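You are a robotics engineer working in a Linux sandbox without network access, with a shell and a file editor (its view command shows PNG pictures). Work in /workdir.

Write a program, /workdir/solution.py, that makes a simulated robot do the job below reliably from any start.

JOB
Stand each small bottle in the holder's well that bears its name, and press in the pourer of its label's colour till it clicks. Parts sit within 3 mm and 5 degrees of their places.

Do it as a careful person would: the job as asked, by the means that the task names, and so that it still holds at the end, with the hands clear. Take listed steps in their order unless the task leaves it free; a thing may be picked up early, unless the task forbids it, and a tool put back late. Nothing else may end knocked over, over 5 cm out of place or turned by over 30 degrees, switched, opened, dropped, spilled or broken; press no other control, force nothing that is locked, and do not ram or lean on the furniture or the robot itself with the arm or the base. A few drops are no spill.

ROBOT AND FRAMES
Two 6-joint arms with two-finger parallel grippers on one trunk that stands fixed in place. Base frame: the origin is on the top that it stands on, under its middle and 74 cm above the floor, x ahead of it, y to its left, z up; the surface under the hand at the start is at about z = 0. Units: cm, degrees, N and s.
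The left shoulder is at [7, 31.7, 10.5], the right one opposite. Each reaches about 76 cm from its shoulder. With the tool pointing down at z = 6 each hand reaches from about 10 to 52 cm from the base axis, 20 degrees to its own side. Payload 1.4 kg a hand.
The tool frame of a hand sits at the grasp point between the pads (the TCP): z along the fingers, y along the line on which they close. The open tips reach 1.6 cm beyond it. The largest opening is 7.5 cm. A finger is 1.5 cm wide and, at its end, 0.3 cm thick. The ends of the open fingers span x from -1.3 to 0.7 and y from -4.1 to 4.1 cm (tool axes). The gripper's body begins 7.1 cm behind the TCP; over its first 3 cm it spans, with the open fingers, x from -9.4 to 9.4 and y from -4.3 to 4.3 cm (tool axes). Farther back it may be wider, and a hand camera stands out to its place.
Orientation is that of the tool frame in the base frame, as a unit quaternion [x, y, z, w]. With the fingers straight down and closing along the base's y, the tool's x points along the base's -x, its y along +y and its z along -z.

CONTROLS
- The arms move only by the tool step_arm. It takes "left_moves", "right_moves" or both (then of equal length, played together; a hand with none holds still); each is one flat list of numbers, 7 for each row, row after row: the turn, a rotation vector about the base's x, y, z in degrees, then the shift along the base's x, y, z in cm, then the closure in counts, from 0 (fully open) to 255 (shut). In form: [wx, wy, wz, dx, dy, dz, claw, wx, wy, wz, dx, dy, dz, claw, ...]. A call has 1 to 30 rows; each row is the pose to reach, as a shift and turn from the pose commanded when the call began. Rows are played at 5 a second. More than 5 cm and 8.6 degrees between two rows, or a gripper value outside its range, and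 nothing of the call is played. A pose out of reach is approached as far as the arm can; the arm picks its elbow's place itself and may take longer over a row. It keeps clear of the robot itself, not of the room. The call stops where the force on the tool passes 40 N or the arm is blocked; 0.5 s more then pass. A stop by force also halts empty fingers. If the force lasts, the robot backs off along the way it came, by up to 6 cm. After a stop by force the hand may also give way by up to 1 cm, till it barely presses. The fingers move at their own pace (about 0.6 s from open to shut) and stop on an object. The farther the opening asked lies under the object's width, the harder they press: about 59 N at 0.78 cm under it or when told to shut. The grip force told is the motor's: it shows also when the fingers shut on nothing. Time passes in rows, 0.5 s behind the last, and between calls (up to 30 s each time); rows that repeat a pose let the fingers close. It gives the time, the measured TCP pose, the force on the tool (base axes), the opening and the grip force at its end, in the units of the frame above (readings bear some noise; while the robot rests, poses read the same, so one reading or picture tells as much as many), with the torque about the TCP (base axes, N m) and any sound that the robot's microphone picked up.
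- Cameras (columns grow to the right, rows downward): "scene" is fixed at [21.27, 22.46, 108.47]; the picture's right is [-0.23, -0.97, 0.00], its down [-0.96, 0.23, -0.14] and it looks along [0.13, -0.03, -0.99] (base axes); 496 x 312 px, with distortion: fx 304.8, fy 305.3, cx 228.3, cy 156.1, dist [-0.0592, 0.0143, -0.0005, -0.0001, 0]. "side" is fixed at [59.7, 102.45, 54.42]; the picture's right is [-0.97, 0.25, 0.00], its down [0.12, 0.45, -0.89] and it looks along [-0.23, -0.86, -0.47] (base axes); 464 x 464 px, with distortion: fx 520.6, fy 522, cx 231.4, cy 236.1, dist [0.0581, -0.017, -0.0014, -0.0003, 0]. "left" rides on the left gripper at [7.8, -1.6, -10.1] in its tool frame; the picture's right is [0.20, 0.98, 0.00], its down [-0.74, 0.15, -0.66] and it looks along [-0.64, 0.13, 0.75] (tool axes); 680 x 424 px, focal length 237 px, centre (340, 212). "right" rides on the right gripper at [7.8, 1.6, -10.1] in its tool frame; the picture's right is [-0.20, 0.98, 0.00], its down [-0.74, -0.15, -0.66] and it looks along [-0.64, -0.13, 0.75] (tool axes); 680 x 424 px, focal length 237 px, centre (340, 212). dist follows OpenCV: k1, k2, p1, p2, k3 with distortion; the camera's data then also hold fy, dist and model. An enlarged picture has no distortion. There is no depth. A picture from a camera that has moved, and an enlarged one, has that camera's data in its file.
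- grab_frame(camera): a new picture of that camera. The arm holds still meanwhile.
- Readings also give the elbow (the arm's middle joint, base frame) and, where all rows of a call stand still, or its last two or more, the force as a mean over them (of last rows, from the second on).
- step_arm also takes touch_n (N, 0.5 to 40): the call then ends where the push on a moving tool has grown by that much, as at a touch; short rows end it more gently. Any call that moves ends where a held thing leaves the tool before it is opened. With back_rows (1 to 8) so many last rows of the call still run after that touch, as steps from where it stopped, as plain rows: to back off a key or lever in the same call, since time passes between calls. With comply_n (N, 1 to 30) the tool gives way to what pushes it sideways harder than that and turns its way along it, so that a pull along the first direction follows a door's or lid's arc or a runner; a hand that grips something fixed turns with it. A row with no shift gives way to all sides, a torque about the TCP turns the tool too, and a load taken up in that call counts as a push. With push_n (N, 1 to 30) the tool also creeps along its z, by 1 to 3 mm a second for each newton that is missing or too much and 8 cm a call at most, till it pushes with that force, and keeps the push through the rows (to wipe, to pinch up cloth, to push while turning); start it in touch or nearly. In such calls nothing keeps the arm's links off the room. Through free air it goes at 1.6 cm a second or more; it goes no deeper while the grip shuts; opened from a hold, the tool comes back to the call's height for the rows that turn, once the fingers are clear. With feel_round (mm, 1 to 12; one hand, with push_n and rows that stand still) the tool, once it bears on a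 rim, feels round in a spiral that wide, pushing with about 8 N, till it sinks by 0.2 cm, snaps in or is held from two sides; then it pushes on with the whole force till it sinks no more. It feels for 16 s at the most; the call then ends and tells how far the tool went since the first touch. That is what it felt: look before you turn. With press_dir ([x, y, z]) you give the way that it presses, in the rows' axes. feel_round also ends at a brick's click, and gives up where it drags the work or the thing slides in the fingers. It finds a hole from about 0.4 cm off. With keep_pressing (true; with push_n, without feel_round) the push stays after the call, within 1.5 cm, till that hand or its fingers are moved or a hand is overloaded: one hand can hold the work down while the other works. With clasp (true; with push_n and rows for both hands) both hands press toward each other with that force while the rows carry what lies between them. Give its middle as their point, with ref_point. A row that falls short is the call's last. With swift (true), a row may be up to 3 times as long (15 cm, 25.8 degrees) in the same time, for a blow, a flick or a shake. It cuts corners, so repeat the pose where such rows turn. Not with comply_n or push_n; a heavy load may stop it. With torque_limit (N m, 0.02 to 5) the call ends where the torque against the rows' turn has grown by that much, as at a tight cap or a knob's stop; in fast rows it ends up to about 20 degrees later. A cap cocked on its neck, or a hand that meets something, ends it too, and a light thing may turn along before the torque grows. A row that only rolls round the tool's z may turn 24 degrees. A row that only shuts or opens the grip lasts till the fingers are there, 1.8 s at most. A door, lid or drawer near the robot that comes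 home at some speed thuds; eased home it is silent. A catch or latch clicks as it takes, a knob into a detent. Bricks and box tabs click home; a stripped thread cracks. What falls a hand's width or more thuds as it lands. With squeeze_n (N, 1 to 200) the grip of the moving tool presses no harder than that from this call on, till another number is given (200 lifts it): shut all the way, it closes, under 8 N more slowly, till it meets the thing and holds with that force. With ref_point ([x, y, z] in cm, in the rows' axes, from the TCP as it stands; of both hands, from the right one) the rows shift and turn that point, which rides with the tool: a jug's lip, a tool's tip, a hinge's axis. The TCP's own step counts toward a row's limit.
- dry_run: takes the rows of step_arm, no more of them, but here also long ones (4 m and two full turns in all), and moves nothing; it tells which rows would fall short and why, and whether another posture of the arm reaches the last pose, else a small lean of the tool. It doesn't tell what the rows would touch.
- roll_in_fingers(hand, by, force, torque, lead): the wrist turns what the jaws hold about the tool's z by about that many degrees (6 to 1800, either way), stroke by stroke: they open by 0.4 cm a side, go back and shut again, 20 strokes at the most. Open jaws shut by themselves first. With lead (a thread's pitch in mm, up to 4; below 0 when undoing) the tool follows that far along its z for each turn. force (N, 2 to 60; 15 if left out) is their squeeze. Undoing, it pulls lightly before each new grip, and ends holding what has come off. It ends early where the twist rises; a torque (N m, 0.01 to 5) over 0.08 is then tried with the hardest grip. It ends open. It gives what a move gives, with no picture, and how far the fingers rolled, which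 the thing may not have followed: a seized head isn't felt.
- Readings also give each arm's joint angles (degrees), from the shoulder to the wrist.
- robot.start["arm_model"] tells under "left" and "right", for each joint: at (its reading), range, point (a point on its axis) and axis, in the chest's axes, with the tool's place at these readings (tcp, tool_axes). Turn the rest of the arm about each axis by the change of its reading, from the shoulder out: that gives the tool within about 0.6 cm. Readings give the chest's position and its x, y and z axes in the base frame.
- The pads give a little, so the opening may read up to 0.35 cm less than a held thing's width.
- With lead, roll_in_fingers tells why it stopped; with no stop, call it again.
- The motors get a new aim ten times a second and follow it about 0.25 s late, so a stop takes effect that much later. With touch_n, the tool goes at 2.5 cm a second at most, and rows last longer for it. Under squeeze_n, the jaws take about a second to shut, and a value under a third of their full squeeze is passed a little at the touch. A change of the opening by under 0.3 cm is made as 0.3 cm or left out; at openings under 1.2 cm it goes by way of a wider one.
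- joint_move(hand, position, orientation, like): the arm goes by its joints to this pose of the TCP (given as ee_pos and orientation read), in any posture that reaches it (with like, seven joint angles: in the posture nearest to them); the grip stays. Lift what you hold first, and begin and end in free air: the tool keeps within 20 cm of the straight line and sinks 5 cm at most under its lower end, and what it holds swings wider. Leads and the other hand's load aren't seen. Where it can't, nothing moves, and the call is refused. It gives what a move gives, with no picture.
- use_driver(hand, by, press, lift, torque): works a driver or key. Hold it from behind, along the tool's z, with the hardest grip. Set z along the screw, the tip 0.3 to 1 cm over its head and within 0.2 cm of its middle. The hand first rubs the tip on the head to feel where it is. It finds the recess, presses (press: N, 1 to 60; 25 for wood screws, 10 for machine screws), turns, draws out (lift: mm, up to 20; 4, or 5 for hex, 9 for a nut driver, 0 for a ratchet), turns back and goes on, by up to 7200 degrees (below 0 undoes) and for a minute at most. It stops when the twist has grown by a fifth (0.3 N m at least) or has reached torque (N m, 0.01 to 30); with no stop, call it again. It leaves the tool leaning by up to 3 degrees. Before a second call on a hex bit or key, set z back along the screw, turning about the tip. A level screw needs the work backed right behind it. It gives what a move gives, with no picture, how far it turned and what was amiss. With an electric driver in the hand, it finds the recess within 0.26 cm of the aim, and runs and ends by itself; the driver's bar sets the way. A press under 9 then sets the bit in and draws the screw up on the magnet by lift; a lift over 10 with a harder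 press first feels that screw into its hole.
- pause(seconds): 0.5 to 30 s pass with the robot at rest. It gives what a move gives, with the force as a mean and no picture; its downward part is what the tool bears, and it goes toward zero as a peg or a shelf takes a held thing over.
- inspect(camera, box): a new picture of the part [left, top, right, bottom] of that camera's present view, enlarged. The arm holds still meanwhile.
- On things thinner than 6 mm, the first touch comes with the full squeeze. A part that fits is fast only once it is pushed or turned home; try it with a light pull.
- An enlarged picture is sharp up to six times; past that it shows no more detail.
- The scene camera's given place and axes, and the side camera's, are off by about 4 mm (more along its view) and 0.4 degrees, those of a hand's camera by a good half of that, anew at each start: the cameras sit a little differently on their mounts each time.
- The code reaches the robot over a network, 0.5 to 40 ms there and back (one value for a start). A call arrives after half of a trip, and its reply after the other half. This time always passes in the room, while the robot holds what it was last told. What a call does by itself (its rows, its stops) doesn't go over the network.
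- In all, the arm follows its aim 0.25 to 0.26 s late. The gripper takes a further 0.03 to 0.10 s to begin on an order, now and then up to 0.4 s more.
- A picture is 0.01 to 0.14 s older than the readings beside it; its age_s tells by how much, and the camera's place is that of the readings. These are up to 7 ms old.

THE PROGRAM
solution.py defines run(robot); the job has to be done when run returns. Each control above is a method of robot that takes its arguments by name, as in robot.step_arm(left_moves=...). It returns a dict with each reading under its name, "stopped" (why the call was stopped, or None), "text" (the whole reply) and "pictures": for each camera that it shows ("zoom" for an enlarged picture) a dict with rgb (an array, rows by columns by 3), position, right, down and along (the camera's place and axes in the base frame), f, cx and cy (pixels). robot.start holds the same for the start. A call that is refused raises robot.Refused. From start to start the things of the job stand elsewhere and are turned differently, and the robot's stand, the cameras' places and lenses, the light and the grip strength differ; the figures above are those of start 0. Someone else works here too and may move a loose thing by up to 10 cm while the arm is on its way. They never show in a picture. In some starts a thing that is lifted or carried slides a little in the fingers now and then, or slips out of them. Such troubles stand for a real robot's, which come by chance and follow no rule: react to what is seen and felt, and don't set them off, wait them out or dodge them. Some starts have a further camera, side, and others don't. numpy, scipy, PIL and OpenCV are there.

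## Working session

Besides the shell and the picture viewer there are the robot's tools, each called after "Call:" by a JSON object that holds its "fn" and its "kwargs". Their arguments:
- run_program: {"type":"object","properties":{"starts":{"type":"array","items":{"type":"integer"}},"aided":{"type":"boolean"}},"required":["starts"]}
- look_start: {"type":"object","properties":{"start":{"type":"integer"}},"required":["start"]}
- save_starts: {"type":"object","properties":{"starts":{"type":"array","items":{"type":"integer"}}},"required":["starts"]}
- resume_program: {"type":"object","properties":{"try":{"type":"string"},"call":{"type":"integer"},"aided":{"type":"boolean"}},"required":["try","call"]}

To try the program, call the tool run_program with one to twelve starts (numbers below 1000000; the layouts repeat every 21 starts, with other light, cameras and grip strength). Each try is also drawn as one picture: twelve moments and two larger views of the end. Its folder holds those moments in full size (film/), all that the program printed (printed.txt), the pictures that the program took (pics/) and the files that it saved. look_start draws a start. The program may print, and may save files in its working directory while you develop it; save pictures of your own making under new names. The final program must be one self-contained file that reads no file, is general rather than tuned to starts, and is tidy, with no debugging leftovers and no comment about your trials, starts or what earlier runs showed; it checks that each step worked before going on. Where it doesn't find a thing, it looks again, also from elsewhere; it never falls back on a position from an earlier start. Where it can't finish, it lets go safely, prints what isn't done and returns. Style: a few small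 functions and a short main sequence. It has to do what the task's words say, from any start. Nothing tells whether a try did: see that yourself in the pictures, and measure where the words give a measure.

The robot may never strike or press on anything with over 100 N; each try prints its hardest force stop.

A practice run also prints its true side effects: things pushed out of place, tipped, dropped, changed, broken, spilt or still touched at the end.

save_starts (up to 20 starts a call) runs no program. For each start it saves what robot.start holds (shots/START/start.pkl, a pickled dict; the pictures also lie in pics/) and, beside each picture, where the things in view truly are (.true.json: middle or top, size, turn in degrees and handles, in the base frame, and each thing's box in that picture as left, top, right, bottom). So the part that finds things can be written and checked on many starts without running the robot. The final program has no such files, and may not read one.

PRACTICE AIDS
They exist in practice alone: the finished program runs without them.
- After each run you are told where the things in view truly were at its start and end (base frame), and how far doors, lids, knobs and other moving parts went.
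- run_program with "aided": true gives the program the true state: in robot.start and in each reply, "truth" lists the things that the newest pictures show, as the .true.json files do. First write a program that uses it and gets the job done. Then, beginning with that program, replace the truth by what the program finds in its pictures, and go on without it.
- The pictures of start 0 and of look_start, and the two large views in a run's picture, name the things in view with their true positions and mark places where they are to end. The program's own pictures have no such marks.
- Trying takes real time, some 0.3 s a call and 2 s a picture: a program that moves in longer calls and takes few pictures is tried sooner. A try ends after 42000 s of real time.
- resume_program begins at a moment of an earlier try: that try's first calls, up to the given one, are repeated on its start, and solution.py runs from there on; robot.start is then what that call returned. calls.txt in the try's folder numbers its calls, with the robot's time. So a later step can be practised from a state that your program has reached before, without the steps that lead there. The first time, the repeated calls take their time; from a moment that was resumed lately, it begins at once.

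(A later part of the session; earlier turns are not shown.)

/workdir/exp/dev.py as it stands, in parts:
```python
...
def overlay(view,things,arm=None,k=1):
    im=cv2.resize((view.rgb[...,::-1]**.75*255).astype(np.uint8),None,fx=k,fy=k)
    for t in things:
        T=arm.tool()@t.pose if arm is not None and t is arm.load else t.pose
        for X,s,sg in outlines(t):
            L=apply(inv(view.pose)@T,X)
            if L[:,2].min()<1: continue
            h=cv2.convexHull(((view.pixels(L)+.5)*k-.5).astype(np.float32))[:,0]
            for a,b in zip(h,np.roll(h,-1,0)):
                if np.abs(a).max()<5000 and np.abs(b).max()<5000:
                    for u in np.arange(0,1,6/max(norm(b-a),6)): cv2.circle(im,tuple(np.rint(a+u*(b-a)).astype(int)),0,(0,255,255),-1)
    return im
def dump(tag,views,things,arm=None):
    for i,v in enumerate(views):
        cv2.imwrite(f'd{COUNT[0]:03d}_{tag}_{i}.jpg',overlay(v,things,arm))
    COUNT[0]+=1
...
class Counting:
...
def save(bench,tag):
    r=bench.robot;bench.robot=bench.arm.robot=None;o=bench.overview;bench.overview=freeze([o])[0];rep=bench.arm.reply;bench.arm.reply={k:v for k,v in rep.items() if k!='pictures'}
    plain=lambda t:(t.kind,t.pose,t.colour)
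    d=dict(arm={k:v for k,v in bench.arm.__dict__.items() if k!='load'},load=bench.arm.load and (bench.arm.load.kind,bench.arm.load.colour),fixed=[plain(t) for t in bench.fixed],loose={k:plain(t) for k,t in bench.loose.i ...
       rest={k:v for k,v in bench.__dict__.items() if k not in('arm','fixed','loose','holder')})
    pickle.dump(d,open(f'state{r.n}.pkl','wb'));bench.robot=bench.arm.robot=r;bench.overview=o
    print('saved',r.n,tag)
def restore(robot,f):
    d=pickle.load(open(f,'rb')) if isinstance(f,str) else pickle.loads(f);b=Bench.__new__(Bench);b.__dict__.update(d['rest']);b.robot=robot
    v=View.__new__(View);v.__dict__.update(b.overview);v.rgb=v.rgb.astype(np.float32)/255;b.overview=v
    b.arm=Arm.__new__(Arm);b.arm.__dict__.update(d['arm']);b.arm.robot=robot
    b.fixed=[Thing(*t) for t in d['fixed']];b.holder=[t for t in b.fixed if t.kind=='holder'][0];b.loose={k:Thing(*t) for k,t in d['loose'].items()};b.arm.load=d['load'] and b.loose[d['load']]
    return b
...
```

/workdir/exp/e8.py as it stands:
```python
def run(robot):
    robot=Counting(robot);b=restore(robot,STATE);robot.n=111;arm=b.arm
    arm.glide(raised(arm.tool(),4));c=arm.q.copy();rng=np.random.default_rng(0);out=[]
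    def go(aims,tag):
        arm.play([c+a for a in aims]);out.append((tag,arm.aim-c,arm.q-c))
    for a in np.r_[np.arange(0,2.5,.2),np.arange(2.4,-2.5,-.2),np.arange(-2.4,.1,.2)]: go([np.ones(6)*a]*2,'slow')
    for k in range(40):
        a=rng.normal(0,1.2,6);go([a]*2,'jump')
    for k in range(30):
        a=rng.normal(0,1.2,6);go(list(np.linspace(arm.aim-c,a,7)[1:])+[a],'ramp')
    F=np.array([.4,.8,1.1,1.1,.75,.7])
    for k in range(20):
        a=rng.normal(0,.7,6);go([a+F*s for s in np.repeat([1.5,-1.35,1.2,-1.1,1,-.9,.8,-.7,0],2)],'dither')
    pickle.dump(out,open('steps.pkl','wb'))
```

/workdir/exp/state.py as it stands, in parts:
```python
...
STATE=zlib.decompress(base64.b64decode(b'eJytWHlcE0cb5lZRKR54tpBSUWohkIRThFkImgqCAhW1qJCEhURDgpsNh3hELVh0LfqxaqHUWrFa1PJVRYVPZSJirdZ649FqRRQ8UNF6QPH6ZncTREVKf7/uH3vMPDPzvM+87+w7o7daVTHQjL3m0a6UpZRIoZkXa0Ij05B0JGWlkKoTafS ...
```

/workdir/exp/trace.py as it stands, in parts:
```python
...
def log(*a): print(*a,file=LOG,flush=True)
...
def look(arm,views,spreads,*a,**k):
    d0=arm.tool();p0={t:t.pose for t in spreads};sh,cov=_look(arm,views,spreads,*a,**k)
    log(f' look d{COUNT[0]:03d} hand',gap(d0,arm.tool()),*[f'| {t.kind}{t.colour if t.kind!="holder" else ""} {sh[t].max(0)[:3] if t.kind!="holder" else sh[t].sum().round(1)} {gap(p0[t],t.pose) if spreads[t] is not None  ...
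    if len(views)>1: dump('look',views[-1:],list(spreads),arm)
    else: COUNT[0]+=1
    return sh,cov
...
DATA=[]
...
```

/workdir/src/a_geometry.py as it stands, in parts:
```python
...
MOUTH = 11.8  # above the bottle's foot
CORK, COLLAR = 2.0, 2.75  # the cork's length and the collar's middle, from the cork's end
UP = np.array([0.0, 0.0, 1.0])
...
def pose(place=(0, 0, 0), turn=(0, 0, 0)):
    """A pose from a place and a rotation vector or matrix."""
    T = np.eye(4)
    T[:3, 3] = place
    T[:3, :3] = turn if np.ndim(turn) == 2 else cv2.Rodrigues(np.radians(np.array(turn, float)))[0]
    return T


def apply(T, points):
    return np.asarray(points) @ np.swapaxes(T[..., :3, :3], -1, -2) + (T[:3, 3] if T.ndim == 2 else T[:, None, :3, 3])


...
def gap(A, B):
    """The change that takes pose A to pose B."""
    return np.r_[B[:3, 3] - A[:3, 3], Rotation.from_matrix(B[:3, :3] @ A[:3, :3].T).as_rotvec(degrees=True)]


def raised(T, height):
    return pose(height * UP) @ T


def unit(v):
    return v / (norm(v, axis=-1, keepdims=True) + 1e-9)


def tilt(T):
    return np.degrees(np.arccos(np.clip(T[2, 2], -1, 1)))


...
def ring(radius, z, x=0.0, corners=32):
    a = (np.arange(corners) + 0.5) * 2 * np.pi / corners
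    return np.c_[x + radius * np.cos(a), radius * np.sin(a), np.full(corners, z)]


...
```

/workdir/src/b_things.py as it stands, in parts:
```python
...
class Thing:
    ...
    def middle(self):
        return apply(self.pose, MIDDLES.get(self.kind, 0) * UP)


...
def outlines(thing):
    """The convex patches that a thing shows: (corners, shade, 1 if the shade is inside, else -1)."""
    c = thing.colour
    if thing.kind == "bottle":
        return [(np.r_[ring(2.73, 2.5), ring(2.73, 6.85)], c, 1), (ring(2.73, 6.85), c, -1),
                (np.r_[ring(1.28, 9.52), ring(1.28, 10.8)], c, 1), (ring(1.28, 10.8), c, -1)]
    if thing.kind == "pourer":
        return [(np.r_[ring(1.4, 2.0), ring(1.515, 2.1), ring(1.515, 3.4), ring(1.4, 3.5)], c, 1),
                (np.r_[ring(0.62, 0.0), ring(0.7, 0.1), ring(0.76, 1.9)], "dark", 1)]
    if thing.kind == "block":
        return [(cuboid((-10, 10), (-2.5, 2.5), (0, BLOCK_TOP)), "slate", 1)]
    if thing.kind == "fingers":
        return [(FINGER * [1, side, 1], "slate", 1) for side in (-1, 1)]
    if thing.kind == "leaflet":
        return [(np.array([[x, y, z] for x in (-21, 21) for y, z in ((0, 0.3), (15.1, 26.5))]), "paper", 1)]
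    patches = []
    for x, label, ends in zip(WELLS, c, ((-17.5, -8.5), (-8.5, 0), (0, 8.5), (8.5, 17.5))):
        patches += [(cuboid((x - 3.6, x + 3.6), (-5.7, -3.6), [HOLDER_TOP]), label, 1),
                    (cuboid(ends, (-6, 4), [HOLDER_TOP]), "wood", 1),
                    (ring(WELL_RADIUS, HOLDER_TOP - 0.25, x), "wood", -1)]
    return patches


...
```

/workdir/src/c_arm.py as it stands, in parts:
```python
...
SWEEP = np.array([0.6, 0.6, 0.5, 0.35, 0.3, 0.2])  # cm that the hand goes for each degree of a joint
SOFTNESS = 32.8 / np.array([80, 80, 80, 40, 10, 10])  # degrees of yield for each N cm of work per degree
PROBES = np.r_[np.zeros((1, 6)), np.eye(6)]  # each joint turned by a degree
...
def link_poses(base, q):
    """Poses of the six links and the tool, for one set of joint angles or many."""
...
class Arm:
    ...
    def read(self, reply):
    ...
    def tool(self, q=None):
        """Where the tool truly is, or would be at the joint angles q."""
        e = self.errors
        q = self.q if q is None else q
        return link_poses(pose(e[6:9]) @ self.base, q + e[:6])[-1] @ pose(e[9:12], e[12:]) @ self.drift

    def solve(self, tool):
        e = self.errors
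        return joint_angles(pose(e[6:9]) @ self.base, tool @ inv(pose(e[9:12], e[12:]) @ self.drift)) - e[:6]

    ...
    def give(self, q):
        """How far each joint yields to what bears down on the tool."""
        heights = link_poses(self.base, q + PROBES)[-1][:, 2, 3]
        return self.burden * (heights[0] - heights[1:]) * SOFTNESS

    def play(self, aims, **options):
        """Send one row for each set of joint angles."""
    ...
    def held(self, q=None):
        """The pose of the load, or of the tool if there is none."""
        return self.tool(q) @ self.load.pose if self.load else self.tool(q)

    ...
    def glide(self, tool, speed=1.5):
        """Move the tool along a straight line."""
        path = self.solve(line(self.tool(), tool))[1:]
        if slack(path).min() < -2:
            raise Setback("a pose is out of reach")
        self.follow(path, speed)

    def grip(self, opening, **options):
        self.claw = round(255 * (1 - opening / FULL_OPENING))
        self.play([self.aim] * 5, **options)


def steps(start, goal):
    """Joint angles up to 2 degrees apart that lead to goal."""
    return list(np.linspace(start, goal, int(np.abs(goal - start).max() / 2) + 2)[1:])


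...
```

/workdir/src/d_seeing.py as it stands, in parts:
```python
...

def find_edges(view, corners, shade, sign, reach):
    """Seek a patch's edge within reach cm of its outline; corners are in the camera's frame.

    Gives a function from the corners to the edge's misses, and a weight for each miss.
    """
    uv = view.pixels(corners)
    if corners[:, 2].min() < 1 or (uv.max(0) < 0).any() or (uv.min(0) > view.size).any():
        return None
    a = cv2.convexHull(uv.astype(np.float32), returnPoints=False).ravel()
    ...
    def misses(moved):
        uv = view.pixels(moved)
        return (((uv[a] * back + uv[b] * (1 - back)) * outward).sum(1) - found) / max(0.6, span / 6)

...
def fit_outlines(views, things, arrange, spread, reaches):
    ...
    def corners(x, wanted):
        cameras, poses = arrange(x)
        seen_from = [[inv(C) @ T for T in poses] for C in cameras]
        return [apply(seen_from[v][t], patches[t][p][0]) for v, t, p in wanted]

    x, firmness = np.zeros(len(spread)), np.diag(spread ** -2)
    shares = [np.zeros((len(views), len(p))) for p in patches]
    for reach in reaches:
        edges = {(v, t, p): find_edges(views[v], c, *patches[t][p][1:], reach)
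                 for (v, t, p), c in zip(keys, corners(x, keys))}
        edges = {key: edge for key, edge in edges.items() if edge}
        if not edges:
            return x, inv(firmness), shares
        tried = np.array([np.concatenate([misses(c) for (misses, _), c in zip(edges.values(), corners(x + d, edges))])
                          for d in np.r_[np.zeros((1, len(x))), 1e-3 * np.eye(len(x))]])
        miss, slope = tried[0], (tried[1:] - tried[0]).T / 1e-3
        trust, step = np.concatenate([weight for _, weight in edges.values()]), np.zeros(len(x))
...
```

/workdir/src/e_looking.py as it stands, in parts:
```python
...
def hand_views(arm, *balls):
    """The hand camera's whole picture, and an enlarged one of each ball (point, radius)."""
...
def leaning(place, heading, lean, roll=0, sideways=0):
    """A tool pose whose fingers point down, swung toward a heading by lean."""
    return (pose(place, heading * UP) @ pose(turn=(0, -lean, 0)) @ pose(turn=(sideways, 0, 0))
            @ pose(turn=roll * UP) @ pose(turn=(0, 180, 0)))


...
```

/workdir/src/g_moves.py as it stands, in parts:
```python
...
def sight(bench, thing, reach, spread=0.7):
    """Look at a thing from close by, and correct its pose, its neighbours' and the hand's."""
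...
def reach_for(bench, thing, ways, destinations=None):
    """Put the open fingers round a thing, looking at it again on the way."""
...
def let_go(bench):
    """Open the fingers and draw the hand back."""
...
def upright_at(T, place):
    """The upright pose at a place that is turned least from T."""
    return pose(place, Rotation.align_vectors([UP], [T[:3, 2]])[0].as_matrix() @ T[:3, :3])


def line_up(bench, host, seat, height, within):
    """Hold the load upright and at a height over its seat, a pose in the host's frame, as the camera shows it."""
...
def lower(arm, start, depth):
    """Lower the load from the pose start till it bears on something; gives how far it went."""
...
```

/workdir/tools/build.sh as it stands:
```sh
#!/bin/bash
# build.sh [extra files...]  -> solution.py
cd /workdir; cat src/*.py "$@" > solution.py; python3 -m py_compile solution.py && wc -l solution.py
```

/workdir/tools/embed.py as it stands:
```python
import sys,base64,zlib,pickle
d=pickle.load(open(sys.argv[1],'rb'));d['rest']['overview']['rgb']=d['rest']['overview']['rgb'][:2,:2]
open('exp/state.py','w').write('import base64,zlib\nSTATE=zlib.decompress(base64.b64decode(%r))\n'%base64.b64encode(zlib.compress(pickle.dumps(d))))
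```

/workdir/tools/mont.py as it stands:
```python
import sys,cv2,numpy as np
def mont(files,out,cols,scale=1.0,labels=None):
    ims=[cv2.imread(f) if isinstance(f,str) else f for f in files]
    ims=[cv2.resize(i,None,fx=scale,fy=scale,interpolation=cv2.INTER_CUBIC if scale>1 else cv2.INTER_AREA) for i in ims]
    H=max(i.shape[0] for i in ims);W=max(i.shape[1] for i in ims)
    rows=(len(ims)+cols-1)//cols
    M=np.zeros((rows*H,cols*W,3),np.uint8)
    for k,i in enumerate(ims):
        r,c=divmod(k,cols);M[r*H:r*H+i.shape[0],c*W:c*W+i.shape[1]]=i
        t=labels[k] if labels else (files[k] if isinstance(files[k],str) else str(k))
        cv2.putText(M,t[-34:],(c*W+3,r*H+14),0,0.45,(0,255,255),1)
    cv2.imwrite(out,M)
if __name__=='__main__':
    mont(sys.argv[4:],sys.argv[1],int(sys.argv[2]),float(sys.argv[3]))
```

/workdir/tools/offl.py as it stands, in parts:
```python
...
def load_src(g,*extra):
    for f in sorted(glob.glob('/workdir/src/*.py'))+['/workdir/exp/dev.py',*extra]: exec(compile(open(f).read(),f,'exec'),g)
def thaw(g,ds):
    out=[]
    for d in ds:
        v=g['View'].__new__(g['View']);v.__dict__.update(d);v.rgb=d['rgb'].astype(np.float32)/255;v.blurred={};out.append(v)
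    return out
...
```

View /workdir/v/a.png

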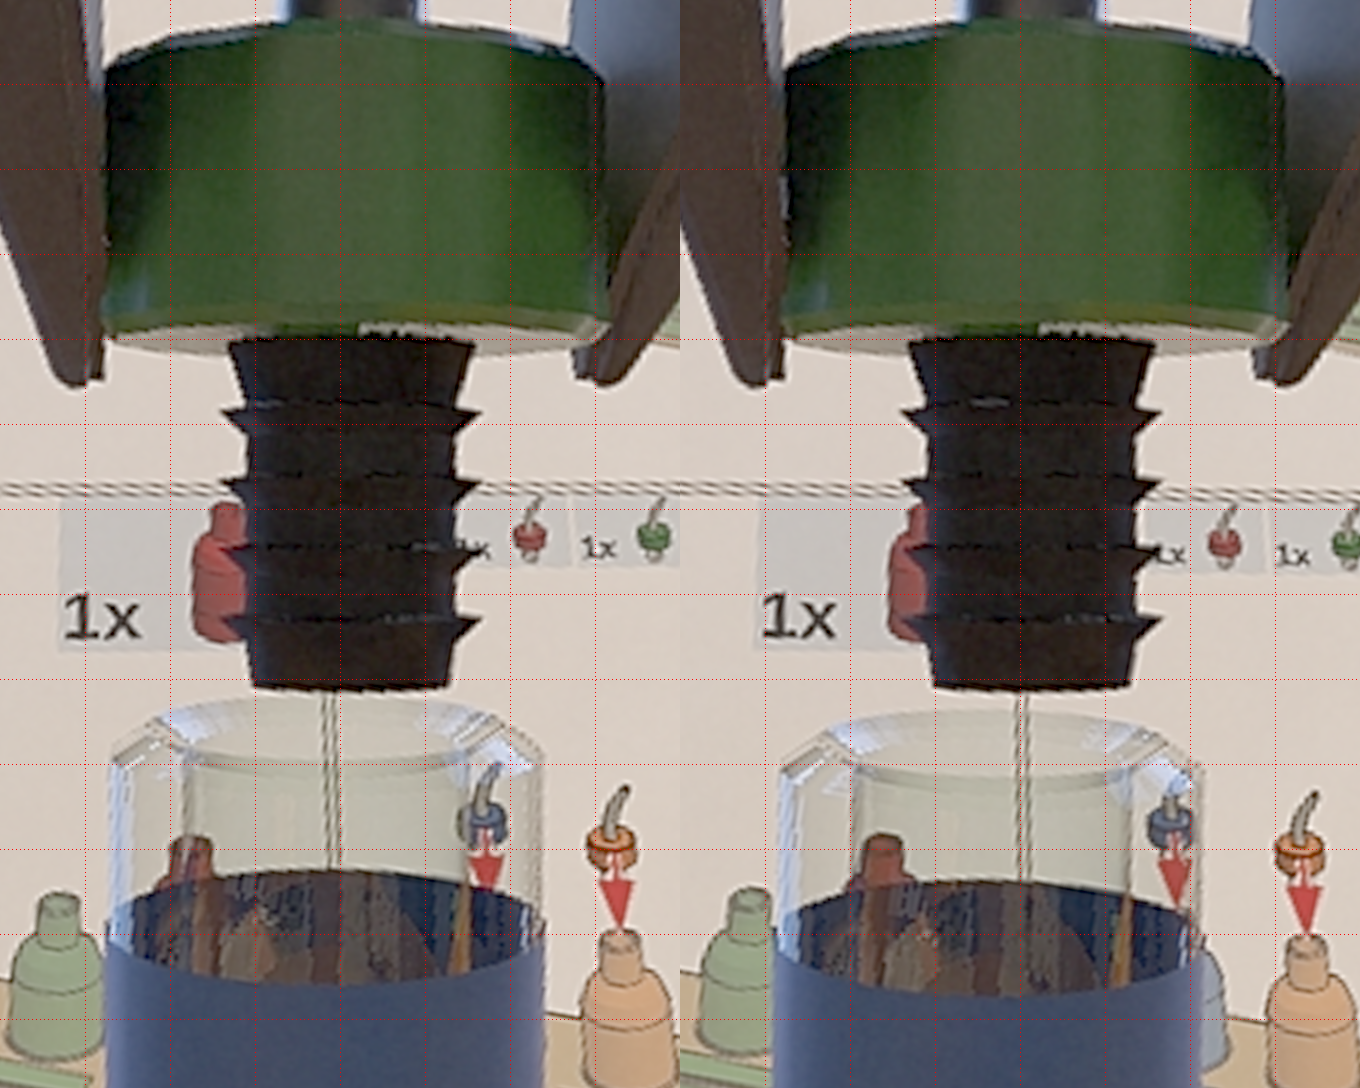

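```bash
cd /workdir; sed -i 's/np.r_\[ring(0.62, 0.0), ring(0.7, 0.1), ring(0.76, 1.9)\]/np.r_[ring(0.58, 0.0), ring(0.615, 0.25), ring(0.615, CORK)]/' src/b_things.py; cat > exp/t12.py <<'E'
from tools.offl import *
from tools.mont import mont
load_src(globals())
K=pickle.load(open('runs/016_start15/views.pkl','rb'));b0=restore(None,'runs/013_start15/state92.pkl')
ims=[]
for k,res in enumerate('no no IN no ? no IN no no'.split()):
    b=restore(None,'runs/013_start15/state111.pkl');arm=b.arm;p=arm.load;p.pose=b0.arm.load.pose.copy();bot=b.loose['bottle','blue']
    vs=thaw(globals(),K[k][0]);arm.drift=arm.drift@inv(arm.tool())@K[k][1]
    sh,_=look(arm,vs,{b.holder:None,p:(.3,.05,.3,1.5,4,1.5),bot:(.1,.1,.02,1,1,.01)},(.3,.5),.6,.06)
    d=unit(arm.tool()[:3,2]*[1,1,0]);l=np.cross(UP,d);o=arm.held()[:3,3]-apply(bot.pose,MOUTH*UP)
    print(res,np.array([o@d,o@l,o[2]]),gap(b0.arm.load.pose,p.pose),sh[p].max(0),sh[bot].max(0),'bottle',apply(bot.pose,MOUTH*UP),round(tilt(bot.pose),1))
    if k in(2,6): ims.append(overlay(vs[1],[p,bot],arm,k=3)[150:1250,700:1400])
mont(ims,'v/a.png',2,1,['',''])
E
python3 - < exp/t12.py
```

```text
no [ 0.31 -0.15  0.56] [-0.05 -0.05 -0.18  0.55 -2.46 -0.76] [0.6 1. ] [0.16 0.21 0.8  0.38] bottle [31.33 -8.16 12.7 ] 0.2
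no [ 0.35 -0.17  0.49] [-0.06 -0.05 -0.17  0.57 -2.61 -0.84] [0.58 0.97] [0.21 0.13 0.79 0.41] bottle [31.34 -8.16 12.7 ] 0.4
IN [-0.05 -0.13  0.46] [ 0.01 -0.02 -0.32  0.31 -1.64 -0.31] [0.6  0.87] [0.16 0.27 0.83 0.38] bottle [31.34 -8.18 12.7 ] 0.2
no [ 0.64 -0.21  0.48] [-0.06 -0.05 -0.17  0.54 -2.59 -0.77] [0.6 1. ] [0.12 0.17 0.81 0.37] bottle [31.33 -8.16 12.7 ] 0.3
? [-0.2  -0.18  0.56] [ 0.02 -0.01 -0.33  0.39 -1.59 -0.53] [0.6  0.89] [0.16 0.19 0.81 0.39] bottle [31.34 -8.15 12.7 ] 0.3
no [ 0.67 -0.18  0.53] [-0.06 -0.05 -0.17  0.68 -2.65 -0.98] [0.56 0.97] [0.14 0.14 0.84 0.38] bottle [31.34 -8.15 12.7 ] 0.4
IN [-0.41 -0.16  0.62] [ 0.02 -0.02 -0.34  0.43 -1.74 -0.59] [0.61 0.9 ] [0.18 0.24 0.83 0.4 ] bottle [31.34 -8.13 12.7 ] 0.2
no [ 0.66 -0.19  0.48] [ 0.02 -0.02 -0.33  0.35 -1.64 -0.44] [0.6  0.87] [0.09 0.11 0.81 0.39] bottle [31.31 -8.16 12.7 ] 0.3
no [-0.43 -0.24  0.53] [-0.   -0.03 -0.31  0.55 -1.77 -0.69] [0.62 0.83] [0.15 0.33 0.82 0.4 ] bottle [31.31 -8.13 12.7 ] 0.2
```

View /workdir/v/a.png

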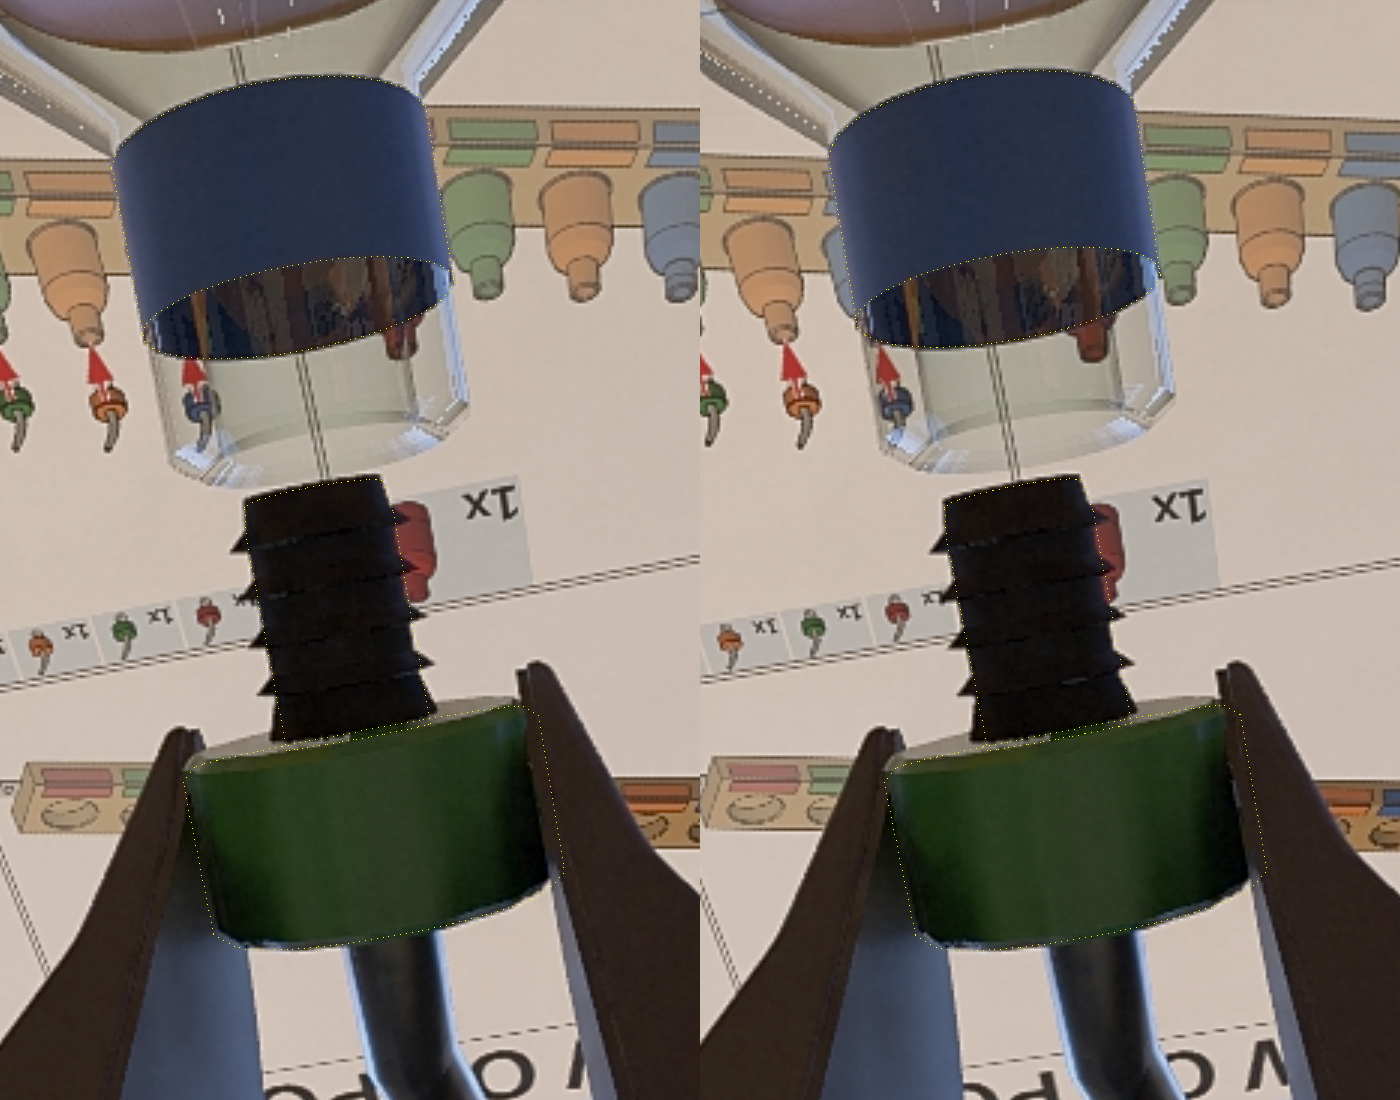

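```bash
cd /workdir; cat > exp/t12.py <<'E'
from tools.offl import *
load_src(globals())
K=pickle.load(open('runs/016_start15/views.pkl','rb'));b0=restore(None,'runs/013_start15/state92.pkl')
_o=outlines
for mode in ('cork','cork3'):
  def outlines(t):
    o=_o(t)
    if t.kind=='pourer': return o[1:] if mode=='cork' else o+o[1:]*2
    return o
  for k,res in enumerate('no no IN no ? no IN no no'.split()):
    b=restore(None,'runs/013_start15/state111.pkl');arm=b.arm;p=arm.load;p.pose=b0.arm.load.pose.copy();bot=b.loose['bottle','blue']
    vs=thaw(globals(),K[k][0]);arm.drift=arm.drift@inv(arm.tool())@K[k][1]
    sh,_=look(arm,vs,{b.holder:None,p:(.3,.05,.3,1.5,2,1.5),bot:(.1,.1,.02,1,1,.01)},(.3,.5),.6,.08)
    d=unit(arm.tool()[:3,2]*[1,1,0]);l=np.cross(UP,d);o=arm.held()[:3,3]-apply(bot.pose,MOUTH*UP)
    print(mode,res,np.array([o@d,o@l,o[2]]),gap(b0.arm.load.pose,p.pose),sh[p].max(0))
E
python3 - < exp/t12.py
```

```text
cork no [ 0.46 -0.17  0.51] [-0.09 -0.06 -0.02  0.18 -0.03 -0.25] [0.99]
cork no [ 0.51 -0.18  0.45] [-0.1  -0.06 -0.01  0.21 -0.15 -0.26] [1.]
cork IN [ 0.24 -0.17  0.38] [-0.09 -0.06 -0.04  0.18 -0.13 -0.28] [1.]
cork no [ 0.78 -0.23  0.43] [-0.1  -0.06 -0.02  0.2  -0.1  -0.29] [0.97]
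cork ? [ 0.11 -0.23  0.49] [-0.09 -0.06 -0.04  0.19 -0.14 -0.26] [0.95]
cork no [ 0.81 -0.2   0.49] [-0.1  -0.07 -0.03  0.25 -0.1  -0.38] [1.]
cork IN [-0.08 -0.22  0.54] [-0.09 -0.07 -0.03  0.26 -0.11 -0.4 ] [0.97]
cork no [ 0.98 -0.24  0.41] [-0.1  -0.07 -0.02  0.26 -0.09 -0.41] [1.]
cork no [-0.15 -0.28  0.46] [-0.09 -0.07 -0.04  0.26  0.08 -0.4 ] [1.]
cork3 no [ 0.42 -0.16  0.54] [-0.1  -0.06 -0.08  0.4  -3.17 -0.31] [0.59 1.   1.   1.  ]
cork3 no [ 0.48 -0.19  0.48] [-0.12 -0.07 -0.05  0.48 -3.07 -0.44] [0.54 1.   1.   1.  ]
cork3 IN [ 0.18 -0.16  0.42] [-0.08 -0.05 -0.11  0.43 -3.13 -0.23] [0.55 1.   1.   1.  ]
cork3 no [ 0.75 -0.23  0.46] [-0.11 -0.07 -0.06  0.6  -2.95 -0.58] [0.56 0.97 0.97 0.97]
cork3 ? [ 0.06 -0.22  0.53] [-0.09 -0.06 -0.1   0.54 -3.11 -0.49] [0.51 0.95 0.95 0.95]
cork3 no [ 0.81 -0.2   0.52] [-0.12 -0.07 -0.04  0.52 -3.06 -0.43] [0.5  0.97 0.97 0.97]
cork3 IN [-0.15 -0.21  0.58] [-0.09 -0.06 -0.11  0.53 -3.11 -0.5 ] [0.5  0.93 0.93 0.93]
cork3 no [ 0.93 -0.23  0.45] [-0.1  -0.06 -0.09  0.46 -3.49 -0.58] [0.49 1.   1.   1.  ]
cork3 no [-0.21 -0.28  0.49] [-0.09 -0.06 -0.11  0.55 -3.05 -0.46] [0.55 0.97 0.97 0.97]
```

```bash
cd /workdir; cat > exp/t13.py <<'E'
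from tools.offl import *
load_src(globals())
b=restore(None,'runs/013_start15/state111.pkl');arm=b.arm
D=pickle.load(open('runs/015_start15/data.pkl','rb'))+pickle.load(open('runs/011_start15/data.pkl','rb'))
X=[];Y=[]
for q,aim,F,T,bu,tx in D:
    Ts=link_poses(arm.base,q+PROBES)[-1];J=np.array([gap(Ts[0],t) for t in Ts[1:]])
    tau=J[:,:3]@F*.573+J[:,3:]@np.array(T);X.append(np.radians(aim-q));Y.append(-tau)
X=np.array(X);Y=np.array(Y)
for j in range(6):
    A=np.c_[X[:,j],np.ones(len(X))];c=np.linalg.lstsq(A,Y[:,j],rcond=None)[0];print(j,c,(A@c-Y[:,j]).std(),Y[:,j].max())
print(D[10][5])
E
python3 - < exp/t13.py
```

```text
0 [20.37 -0.06] 0.18336659939906763 0.46115179831402564
1 [62.09 -0.04] 1.0653450260409911 8.45835474873586
2 [69.71  0.11] 0.5687701969906828 8.67068273963612
3 [9.84 0.  ] 0.42630194376297187 3.0113192295881124
4 [ 7.67 -0.04] 0.13087266012346582 0.25095091890422994
5 [3.45 0.02] 0.04969836856513105 0.17959161992855138
t: 145.6
left_ee_pos: [39.72, 29.38, 11.42]
left_orientation: [-0.002, 1.0, -0.005, -0.006]
left_contact_force: [0.3, 0.6, 0.0]
left_mean force: [-0.02, -0.04, -0.29]
left_wrist_torque: [0.03, 0.01, 0.04]
left_opening: 7.51
left_finger_force: 0.0
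left_joint angles: [0.6, 25.1, 0.0, 76.3, 79.2, 89.3, 0.8]
left_elbow: [19.21, 29.9, 34.41]
right_ee_pos: [32.08, -6.68, 16.41]
right_orientation: [-0.347, 0.788, 0.206, 0.466]
right_contact_force: [-3.7, -1.2, 12.4]
right_mean force: [-4.01, -2.21, 12.38]
right_wrist_torque: [-0.13, 0.08, -0.04]
right_opening: 2.86
right_finger_force: 51.1
right_joint angles: [38.6, -24.4, 0.0, 134.2, 9.4, 82.2, -4.2]
right_elbow: [-0.98, -35.6, 34.5]
right joints allow a turn about the tool's z of: [130.0, -120.0]
chest position: [0.02, 0.01, 10.51]
chest axes: [[1.0, 0.0, 0.0001], [0.0, 1.0, 0.0], [-0.0001, 0.0, 1.0]]
```

```bash
cd /workdir; python3 - <<'E'
s=open('src/c_arm.py').read()
s=s.replace("np.array([80, 80, 80, 40, 10, 10])","np.array([80, 80, 80, 10, 10, 10])")
open('src/c_arm.py','w').write(s)
s=open('src/d_seeing.py').read()
s=s.replace("def find_edges(view, corners, shade, sign, reach):","def find_edges(view, corners, reach, shade, sign, roughness=0.0):")
s=s.replace("find_edges(views[v], c, *patches[t][p][1:], reach)","find_edges(views[v], c, reach, *patches[t][p][1:])")
s=s.replace("/ max(0.6, span / 6)","/ max(0.6, span / 6, span * roughness / reach)")
open('src/d_seeing.py','w').write(s)
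s=open('src/b_things.py').read()
s=s.replace("ring(1.4, 3.5)], c, 1),","ring(1.4, 3.5)], c, 1, 0.05),")
s=s.replace('(corners, shade, 1 if the shade is inside, else -1)."""','corners, shade, 1 if that is inside, else -1, and any roughness."""')
open('src/b_things.py','w').write(s)
s=open('exp/dev.py').read()
s=s.replace("for X,s,sg in outlines(t):","for X,*_ in outlines(t):")
open('exp/dev.py','w').write(s)
s=open('tools/offl.py').read()
s=s.replace("for X,s,sg in","for X,*_ in")
open('tools/offl.py','w').write(s)
E
python3 tools/embed.py runs/013_start15/state116.pkl
cat > exp/e7.py <<'E'
def run(robot):
    robot=Counting(robot);b=restore(robot,STATE);robot.n=116;arm=b.arm
    bot=b.loose['bottle','blue'];p=b.loose['pourer','green'];seat=pose((MOUTH-CORK)*UP)
    def rel(tag):
        print(tag,(inv(bot.pose)@p.pose)[:3,3],tilt(p.pose),tilt(bot.pose))
    try:
        let_go(b);p.pose=upright_at(p.pose,(bot.pose@seat)[:3,3]);sight(b,p,.6,.3);rel('dropped')
        hand_views(arm,(p.middle()-UP,2))
        ways=[(inv(leaning((3.5+1.6+.4)*UP,0,lean,roll)),1.2,abs(lean-10)/5) for lean in (4,10,16) for roll in range(-90,91,30)]
        reach_for(b,p,ways);rel('above');arm.grip(1.4);save(b,'above')
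        hand_views(arm,(p.middle(),3))
        q0=arm.solve(raised(arm.tool(),-.4));lead=arm.lag.mean(0);print('q0',q0)
        for F in range(2,38,3):
            arm.burden=-F;aim=q0+lead-arm.give(q0);arm.play(steps(arm.aim,aim)+[aim]*2);log('   F',F,arm.q-q0,arm.reply['right_wrist_torque'])
            if 'click' in arm.reply['text']: print(F,arm.force,{k:v for k,v in arm.reply.items() if 'click' in str(v) and k!='text'});break
        hand_views(arm,(p.middle(),3))
        arm.burden=0;arm.play(steps(arm.aim,q0)+[q0]);arm.glide(raised(arm.tool(),1));arm.grip(4);arm.glide(raised(arm.tool(),5));sight(b,p,.6,.3);rel('end')
    finally: pickle.dump(DATA,open('data.pkl','wb'))
E
tools/build.sh exp/dev.py exp/trace.py exp/state.py exp/e7.py
```

```text
1164 solution.py
```

Call:
{"fn": "resume_program", "kwargs": {"try": "runs/013_start15", "call": 116}}

```text
start 15: the program crashed; ended at 140 s after 4 calls; force stops 0; side effects: none; picture: runs/017_start15/film.png
truly, at the start (base frame, cm): spiced rum bottle middle [31.5, 5.8, 5.9], turned 54.0 degrees; peach syrup bottle middle [17.0, -13.3, 5.9], turned 1.0 degrees; basil syrup bottle middle [42.4, -36.7, 5.9], turned 92.0 degrees; cacao syrup bottle middle [52.5, -46.7, 5.9], turned -160.0 degrees; blue pourer middle [51.0, -14.9, 1.5], turned -99.0 degrees; orange pourer middle [14.5, 1.7, 1.5], turned -179.0 degrees; green pourer middle [15.5, -21.9, 1.5], turned 44.0 degrees; red pourer middle [38.1, -1.1, 1.5], turned -162.0 degrees; pourer block middle [31.1, -25.5, 1.4], turned -45.0 degrees; leaflet middle [57.2, 3.2, 13.3], turned -43.0 degrees
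truly, at the end (base frame, cm): spiced rum bottle middle [30.9, -7.6, 6.9], turned 44.0 degrees; peach syrup bottle middle [17.0, -13.3, 5.9], turned 1.0 degrees; basil syrup bottle middle [42.4, -36.7, 5.9], turned 92.0 degrees; cacao syrup bottle middle [52.5, -46.7, 5.9], turned -160.0 degrees; blue pourer middle [51.0, -14.9, 1.5], turned -99.0 degrees; orange pourer middle [14.5, 1.7, 1.5], turned -179.0 degrees; green pourer middle [31.7, -7.4, 15.8], turned 128.0 degrees; red pourer middle [35.5, -2.0, 1.5], turned 18.0 degrees; pourer block middle [31.1, -25.5, 1.4], turned -45.0 degrees; leaflet middle [57.2, 3.2, 13.3], turned -43.0 degrees
Traceback (most recent call last):
  File "solution.py", line 1153, in run
    let_go(b);p.pose=upright_at(p.pose,(bot.pose@seat)[:3,3]);sight(b,p,.6,.3);rel('dropped')
                                                              ~~~~~^^^^^^^^^^^
  File "solution.py", line 946, in sight
    raise Setback(f"the {thing.colour} {thing.kind} is not where it was")
<run_path>.Setback: the green pourer is not where it was
```

```bash
cd /workdir; cut -c1-220 runs/017_start15/log.txt;  python3 tools/mont.py v/a.png 2 1 $(ls runs/017_start15/d*.jpg | tail -1) $(ls runs/017_start15/pics/*right.png | tail -1)
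```

```text
>> let_go
117 t=137.9 n5 held [31.56 -8.15 15.07] aim-q [ 0.17  0.86  0.47  0.   -0.66 -0.28] F [-0.13 -0.25  1.26] op 5.05 
118 t=140.2 n9 held [ 27.95 -11.79  18.29] aim-q [-0.62 -0.3  -1.25  0.82  0.83  0.6 ] F [-0.6  1.8 -1.9] op 5.05 
<< let_go 1.9s 
 look d000 hand [ 0.05  0.01  0.05  0.05  0.01 -0.07] | holder 4.5  | bottleblue [0.28 0.28 0.8 ] [ 0.09  0.12  0.    0.   -0.    0.23] | pourergreen [0.12 0.5 ] [-0.04  0.12  0.41  2.09  3.1  -0.91]
```

View /workdir/v/a.png

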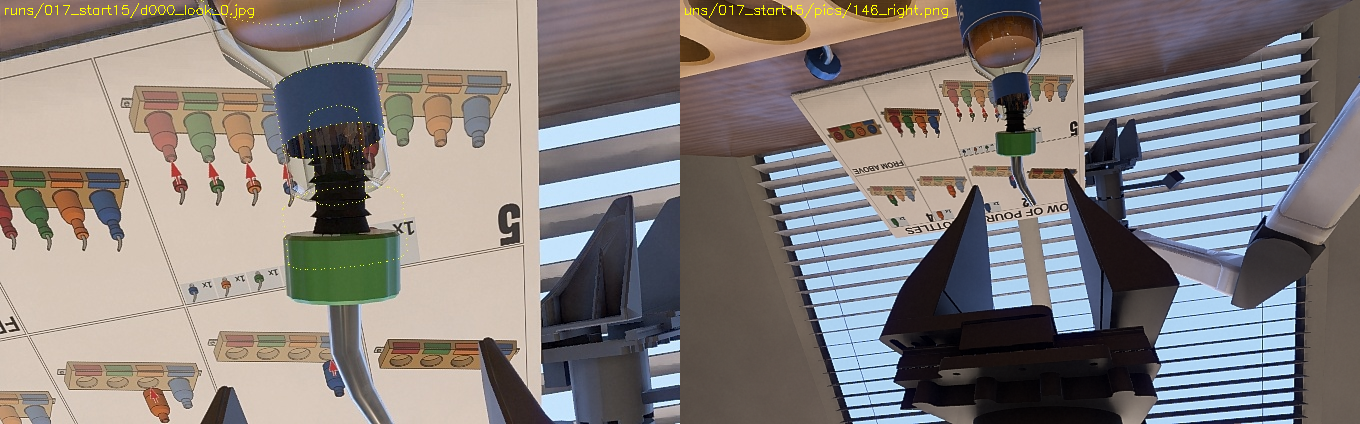

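```bash
cd /workdir; python3 tools/embed.py runs/013_start15/state111.pkl
python3 - <<'E'
s=open('exp/e7.py').read()
s=s.replace("robot.n=116","robot.n=111").replace("        let_go(b);p.pose","        start=line_up(b,bot,seat,CORK+.5,.08);g=lower(arm,start,2.5);print('gone',g);assert g>1.5;save(b,'lowered')\n        let_go(b);p.pose")
open('exp/e7.py','w').write(s)
E
tools/build.sh exp/dev.py exp/trace.py exp/state.py exp/e7.py
```

```text
1165 solution.py
```

Call:
{"fn": "resume_program", "kwargs": {"try": "runs/013_start15", "call": 111}}

```text
start 15: the program crashed; ended at 139 s after 10 calls; force stops 0; side effects: sp basil pourer is still touched; picture: runs/018_start15/film.png
truly, at the start (base frame, cm): spiced rum bottle middle [31.5, 5.8, 5.9], turned 54.0 degrees; peach syrup bottle middle [17.0, -13.3, 5.9], turned 1.0 degrees; basil syrup bottle middle [42.4, -36.7, 5.9], turned 92.0 degrees; cacao syrup bottle middle [52.5, -46.7, 5.9], turned -160.0 degrees; blue pourer middle [51.0, -14.9, 1.5], turned -99.0 degrees; orange pourer middle [14.5, 1.7, 1.5], turned -179.0 degrees; green pourer middle [15.5, -21.9, 1.5], turned 44.0 degrees; red pourer middle [38.1, -1.1, 1.5], turned -162.0 degrees; pourer block middle [31.1, -25.5, 1.4], turned -45.0 degrees; leaflet middle [57.2, 3.2, 13.3], turned -43.0 degrees
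truly, at the end (base frame, cm): spiced rum bottle middle [31.1, -7.6, 7.0], turned 44.0 degrees; peach syrup bottle middle [17.0, -13.3, 5.9], turned 1.0 degrees; basil syrup bottle middle [42.4, -36.7, 5.9], turned 92.0 degrees; cacao syrup bottle middle [52.5, -46.7, 5.9], turned -160.0 degrees; blue pourer middle [51.0, -14.9, 1.5], turned -99.0 degrees; orange pourer middle [14.5, 1.7, 1.5], turned -179.0 degrees; green pourer middle [31.6, -7.2, 15.7], turned 126.0 degrees; red pourer middle [35.5, -2.0, 1.5], turned 18.0 degrees; pourer block middle [31.1, -25.5, 1.4], turned -45.0 degrees; leaflet middle [57.2, 3.2, 13.3], turned -43.0 degrees
gone 1.485752096759196
Traceback (most recent call last):
  File "solution.py", line 1153, in run
    start=line_up(b,bot,seat,CORK+.5,.08);g=lower(arm,start,2.5);print('gone',g);assert g>1.5;save(b,'lowered')
                                                                                        ^^^^^
AssertionError
```

```bash
cd /workdir; cut -c1-220 runs/018_start15/log.txt
```

```text
>> line_up
 look d000 hand [-0.01 -0.02 -0.    0.06 -0.04  0.01] | holder 3.5  | pourergreen [0.66 0.87] [-0.03 -0.1   0.08  0.76 -0.7  -1.07] | bottleblue [0.17 0.18 0.82] [ 0.01  0.01 -0.    0.1  -0.06 -0.  ]
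114 t=134.2 n2 held [31.3  -8.17 13.27] aim-q [-0.42  1.01 -1.48  0.66  0.71 -0.63] F [-1.8  0.3 -2. ] op 2.86 
 look d001 hand [ 0.   -0.01  0.04  0.03 -0.12  0.06] | holder 3.4  | pourergreen [0.69 1.  ] [-0.06 -0.02  0.11  0.11 -0.61  0.  ] | bottleblue [0.15 0.18 0.82] [-0.01 -0.01 -0.    0.07  0.04 -0.  ]
<< line_up 2.7s 
>> lower
117 t=135.3 n2 held [31.33 -8.21 12.87] aim-q [-0.07  0.99 -1.35  0.48  0.19 -0.63] F [-2.1  0.  -1.9] op 2.86 
118 t=136.2 n2 held [31.37 -8.23 12.34] aim-q [ 0.21  0.67 -1.15  0.19 -0.17 -0.64] F [-2.  -0.6 -1.7] op 2.86 
119 t=137.1 n2 held [31.29 -8.18 12.02] aim-q [ 0.08  0.96 -1.11  0.02 -0.09 -0.75] F [-1.5 -1.3 -1. ] op 2.86 
120 t=138.0 n2 held [31.34 -8.21 11.79] aim-q [ 0.2   1.2  -1.09  0.01 -0.18  0.8 ] F [-1.8 -0.3 -0.4] op 2.86 
121 t=138.9 n2 held [31.49 -8.01 11.72] aim-q [ 0.03  1.08 -0.57  0.06 -0.11  0.71] F [-2.4 -0.6 -0.2] op 2.86 
<< lower 4.9s 1.485752096759196
```

```bash
cd /workdir; python3 - <<'E'
import pickle
D=pickle.load(open('runs/013_start15/data.pkl','rb'))
for d in D[-2:]: print([l for l in d[5].split('\n') if not l.startswith(('left','chest'))])
E
python3 - <<'E'
import cv2
from tools.mont import mont
a=cv2.imread('runs/013_start15/pics/'+sorted(__import__('os').listdir('runs/013_start15/pics'))[-1].replace('.json','.png'))
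b=cv2.imread('runs/017_start15/pics/'+sorted(__import__('os').listdir('runs/017_start15/pics'))[-1].replace('.json','.png'))
g=lambda i:((i/255.)**.6*255).astype('uint8')
mont([g(a)[0:240,220:460],g(b)[80:320,220:460]],'v/a.png',2,2.8,['013','017'])
E
```

```text
['t: 137.9', 'right_ee_pos: [31.16, -7.31, 16.04]', 'right_orientation: [-0.337, 0.796, 0.2, 0.461]', 'right_contact_force: [0.3, -0.6, 0.7]', 'right_mean force: [-0.21, -0.17, 1.16]', 'right_wrist_torque: [0.03, 0.01, 0.0]', 'right_opening: 5.05', 'right_finger_force: 0.1', 'right_joint angles: [39.4, -26.7, 0.0, 135.6, 10.9, 83.9, -2.9]', 'right_elbow: [-1.61, -36.3, 34.11]', "right joints allow a turn about the tool's z of: [120.0, -120.0]"]
['t: 140.2', 'right_ee_pos: [27.62, -11.08, 19.21]', 'right_orientation: [-0.338, 0.795, 0.205, 0.46]', 'right_contact_force: [0.2, 0.6, -1.5]', 'right_wrist_torque: [0.05, -0.05, -0.04]', 'right_opening: 5.05', 'right_finger_force: 0.1', 'right_joint angles: [36.6, -39.3, 0.0, 133.9, 25.5, 81.0, -4.2]', 'right_elbow: [-5.8, -38.79, 30.91]', "right joints allow a turn about the tool's z of: [130.0, -120.0]"]
```

View /workdir/v/a.png

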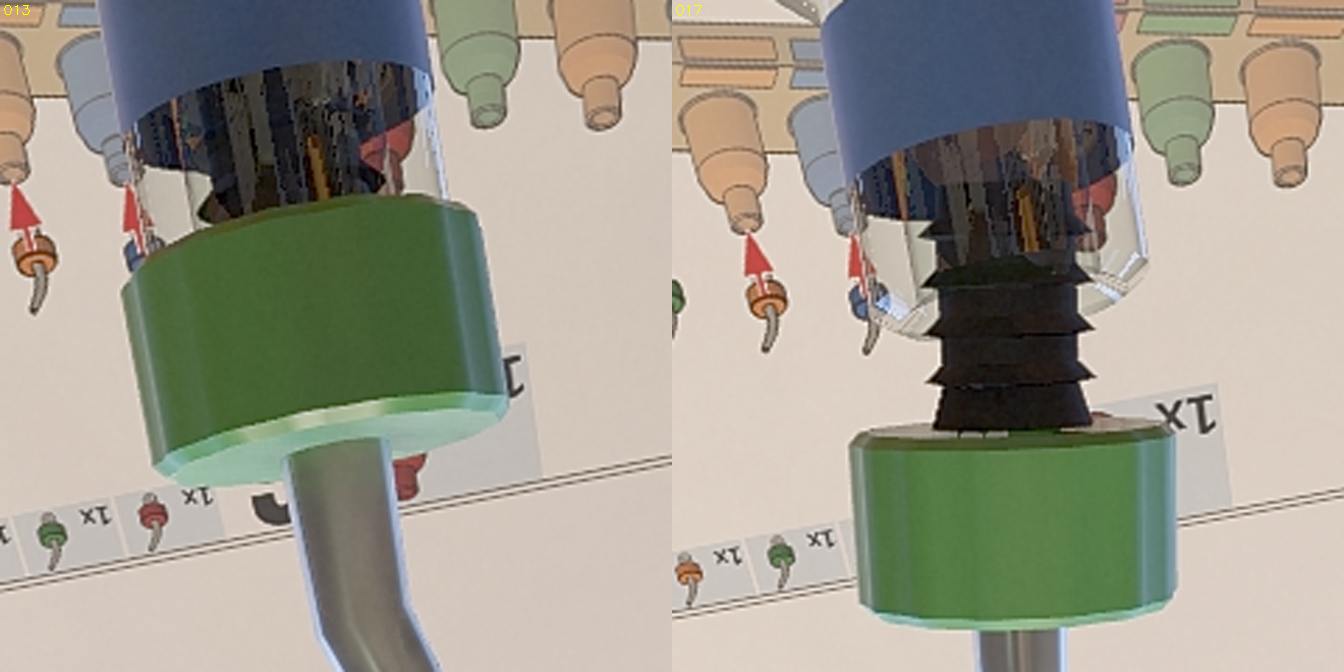

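```bash
cd /workdir; cat > exp/e7.py <<'E'
def run(robot):
    robot=Counting(robot);b=restore(robot,STATE);robot.n=111;arm=b.arm
    bot=b.loose['bottle','blue'];p=b.loose['pourer','green'];seat=pose((MOUTH-CORK)*UP)
    def rel(tag):
        print(tag,(inv(bot.pose)@p.pose)[:3,3],tilt(p.pose),tilt(bot.pose))
    try:
        start=line_up(b,bot,seat,CORK+.5,.08);g=lower(arm,start,1.3);print('gone',g);save(b,'lowered')
        for F in range(2,38,2):
            q0=arm.solve(raised(start,(arm.held()-start)[2,3])@inv(p.pose))
            arm.burden=-F;aim=q0+arm.lag.mean(0)-arm.give(q0);arm.play(steps(arm.aim,aim)+[aim]*2);log('   F',F,arm.q-q0,arm.reply['right_wrist_torque'])
            if F%8==0: dump('in',hand_views(arm,(arm.held()[:3,3],4))[1:],[p,bot],arm)
            if 'click' in arm.reply['text']: print(F,arm.force,{k:v for k,v in arm.reply.items() if 'click' in str(v) and k!='text'});break
        dump('in',hand_views(arm,(arm.held()[:3,3],4))[1:],[p,bot],arm)
        arm.burden=0;arm.play(steps(arm.aim,arm.q)+[arm.q]);let_go(b);sight(b,p,.6,.3);rel('end')
    finally: pickle.dump(DATA,open('data.pkl','wb'))
E
tools/build.sh exp/dev.py exp/trace.py exp/state.py exp/e7.py
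```

```text
1161 solution.py
```

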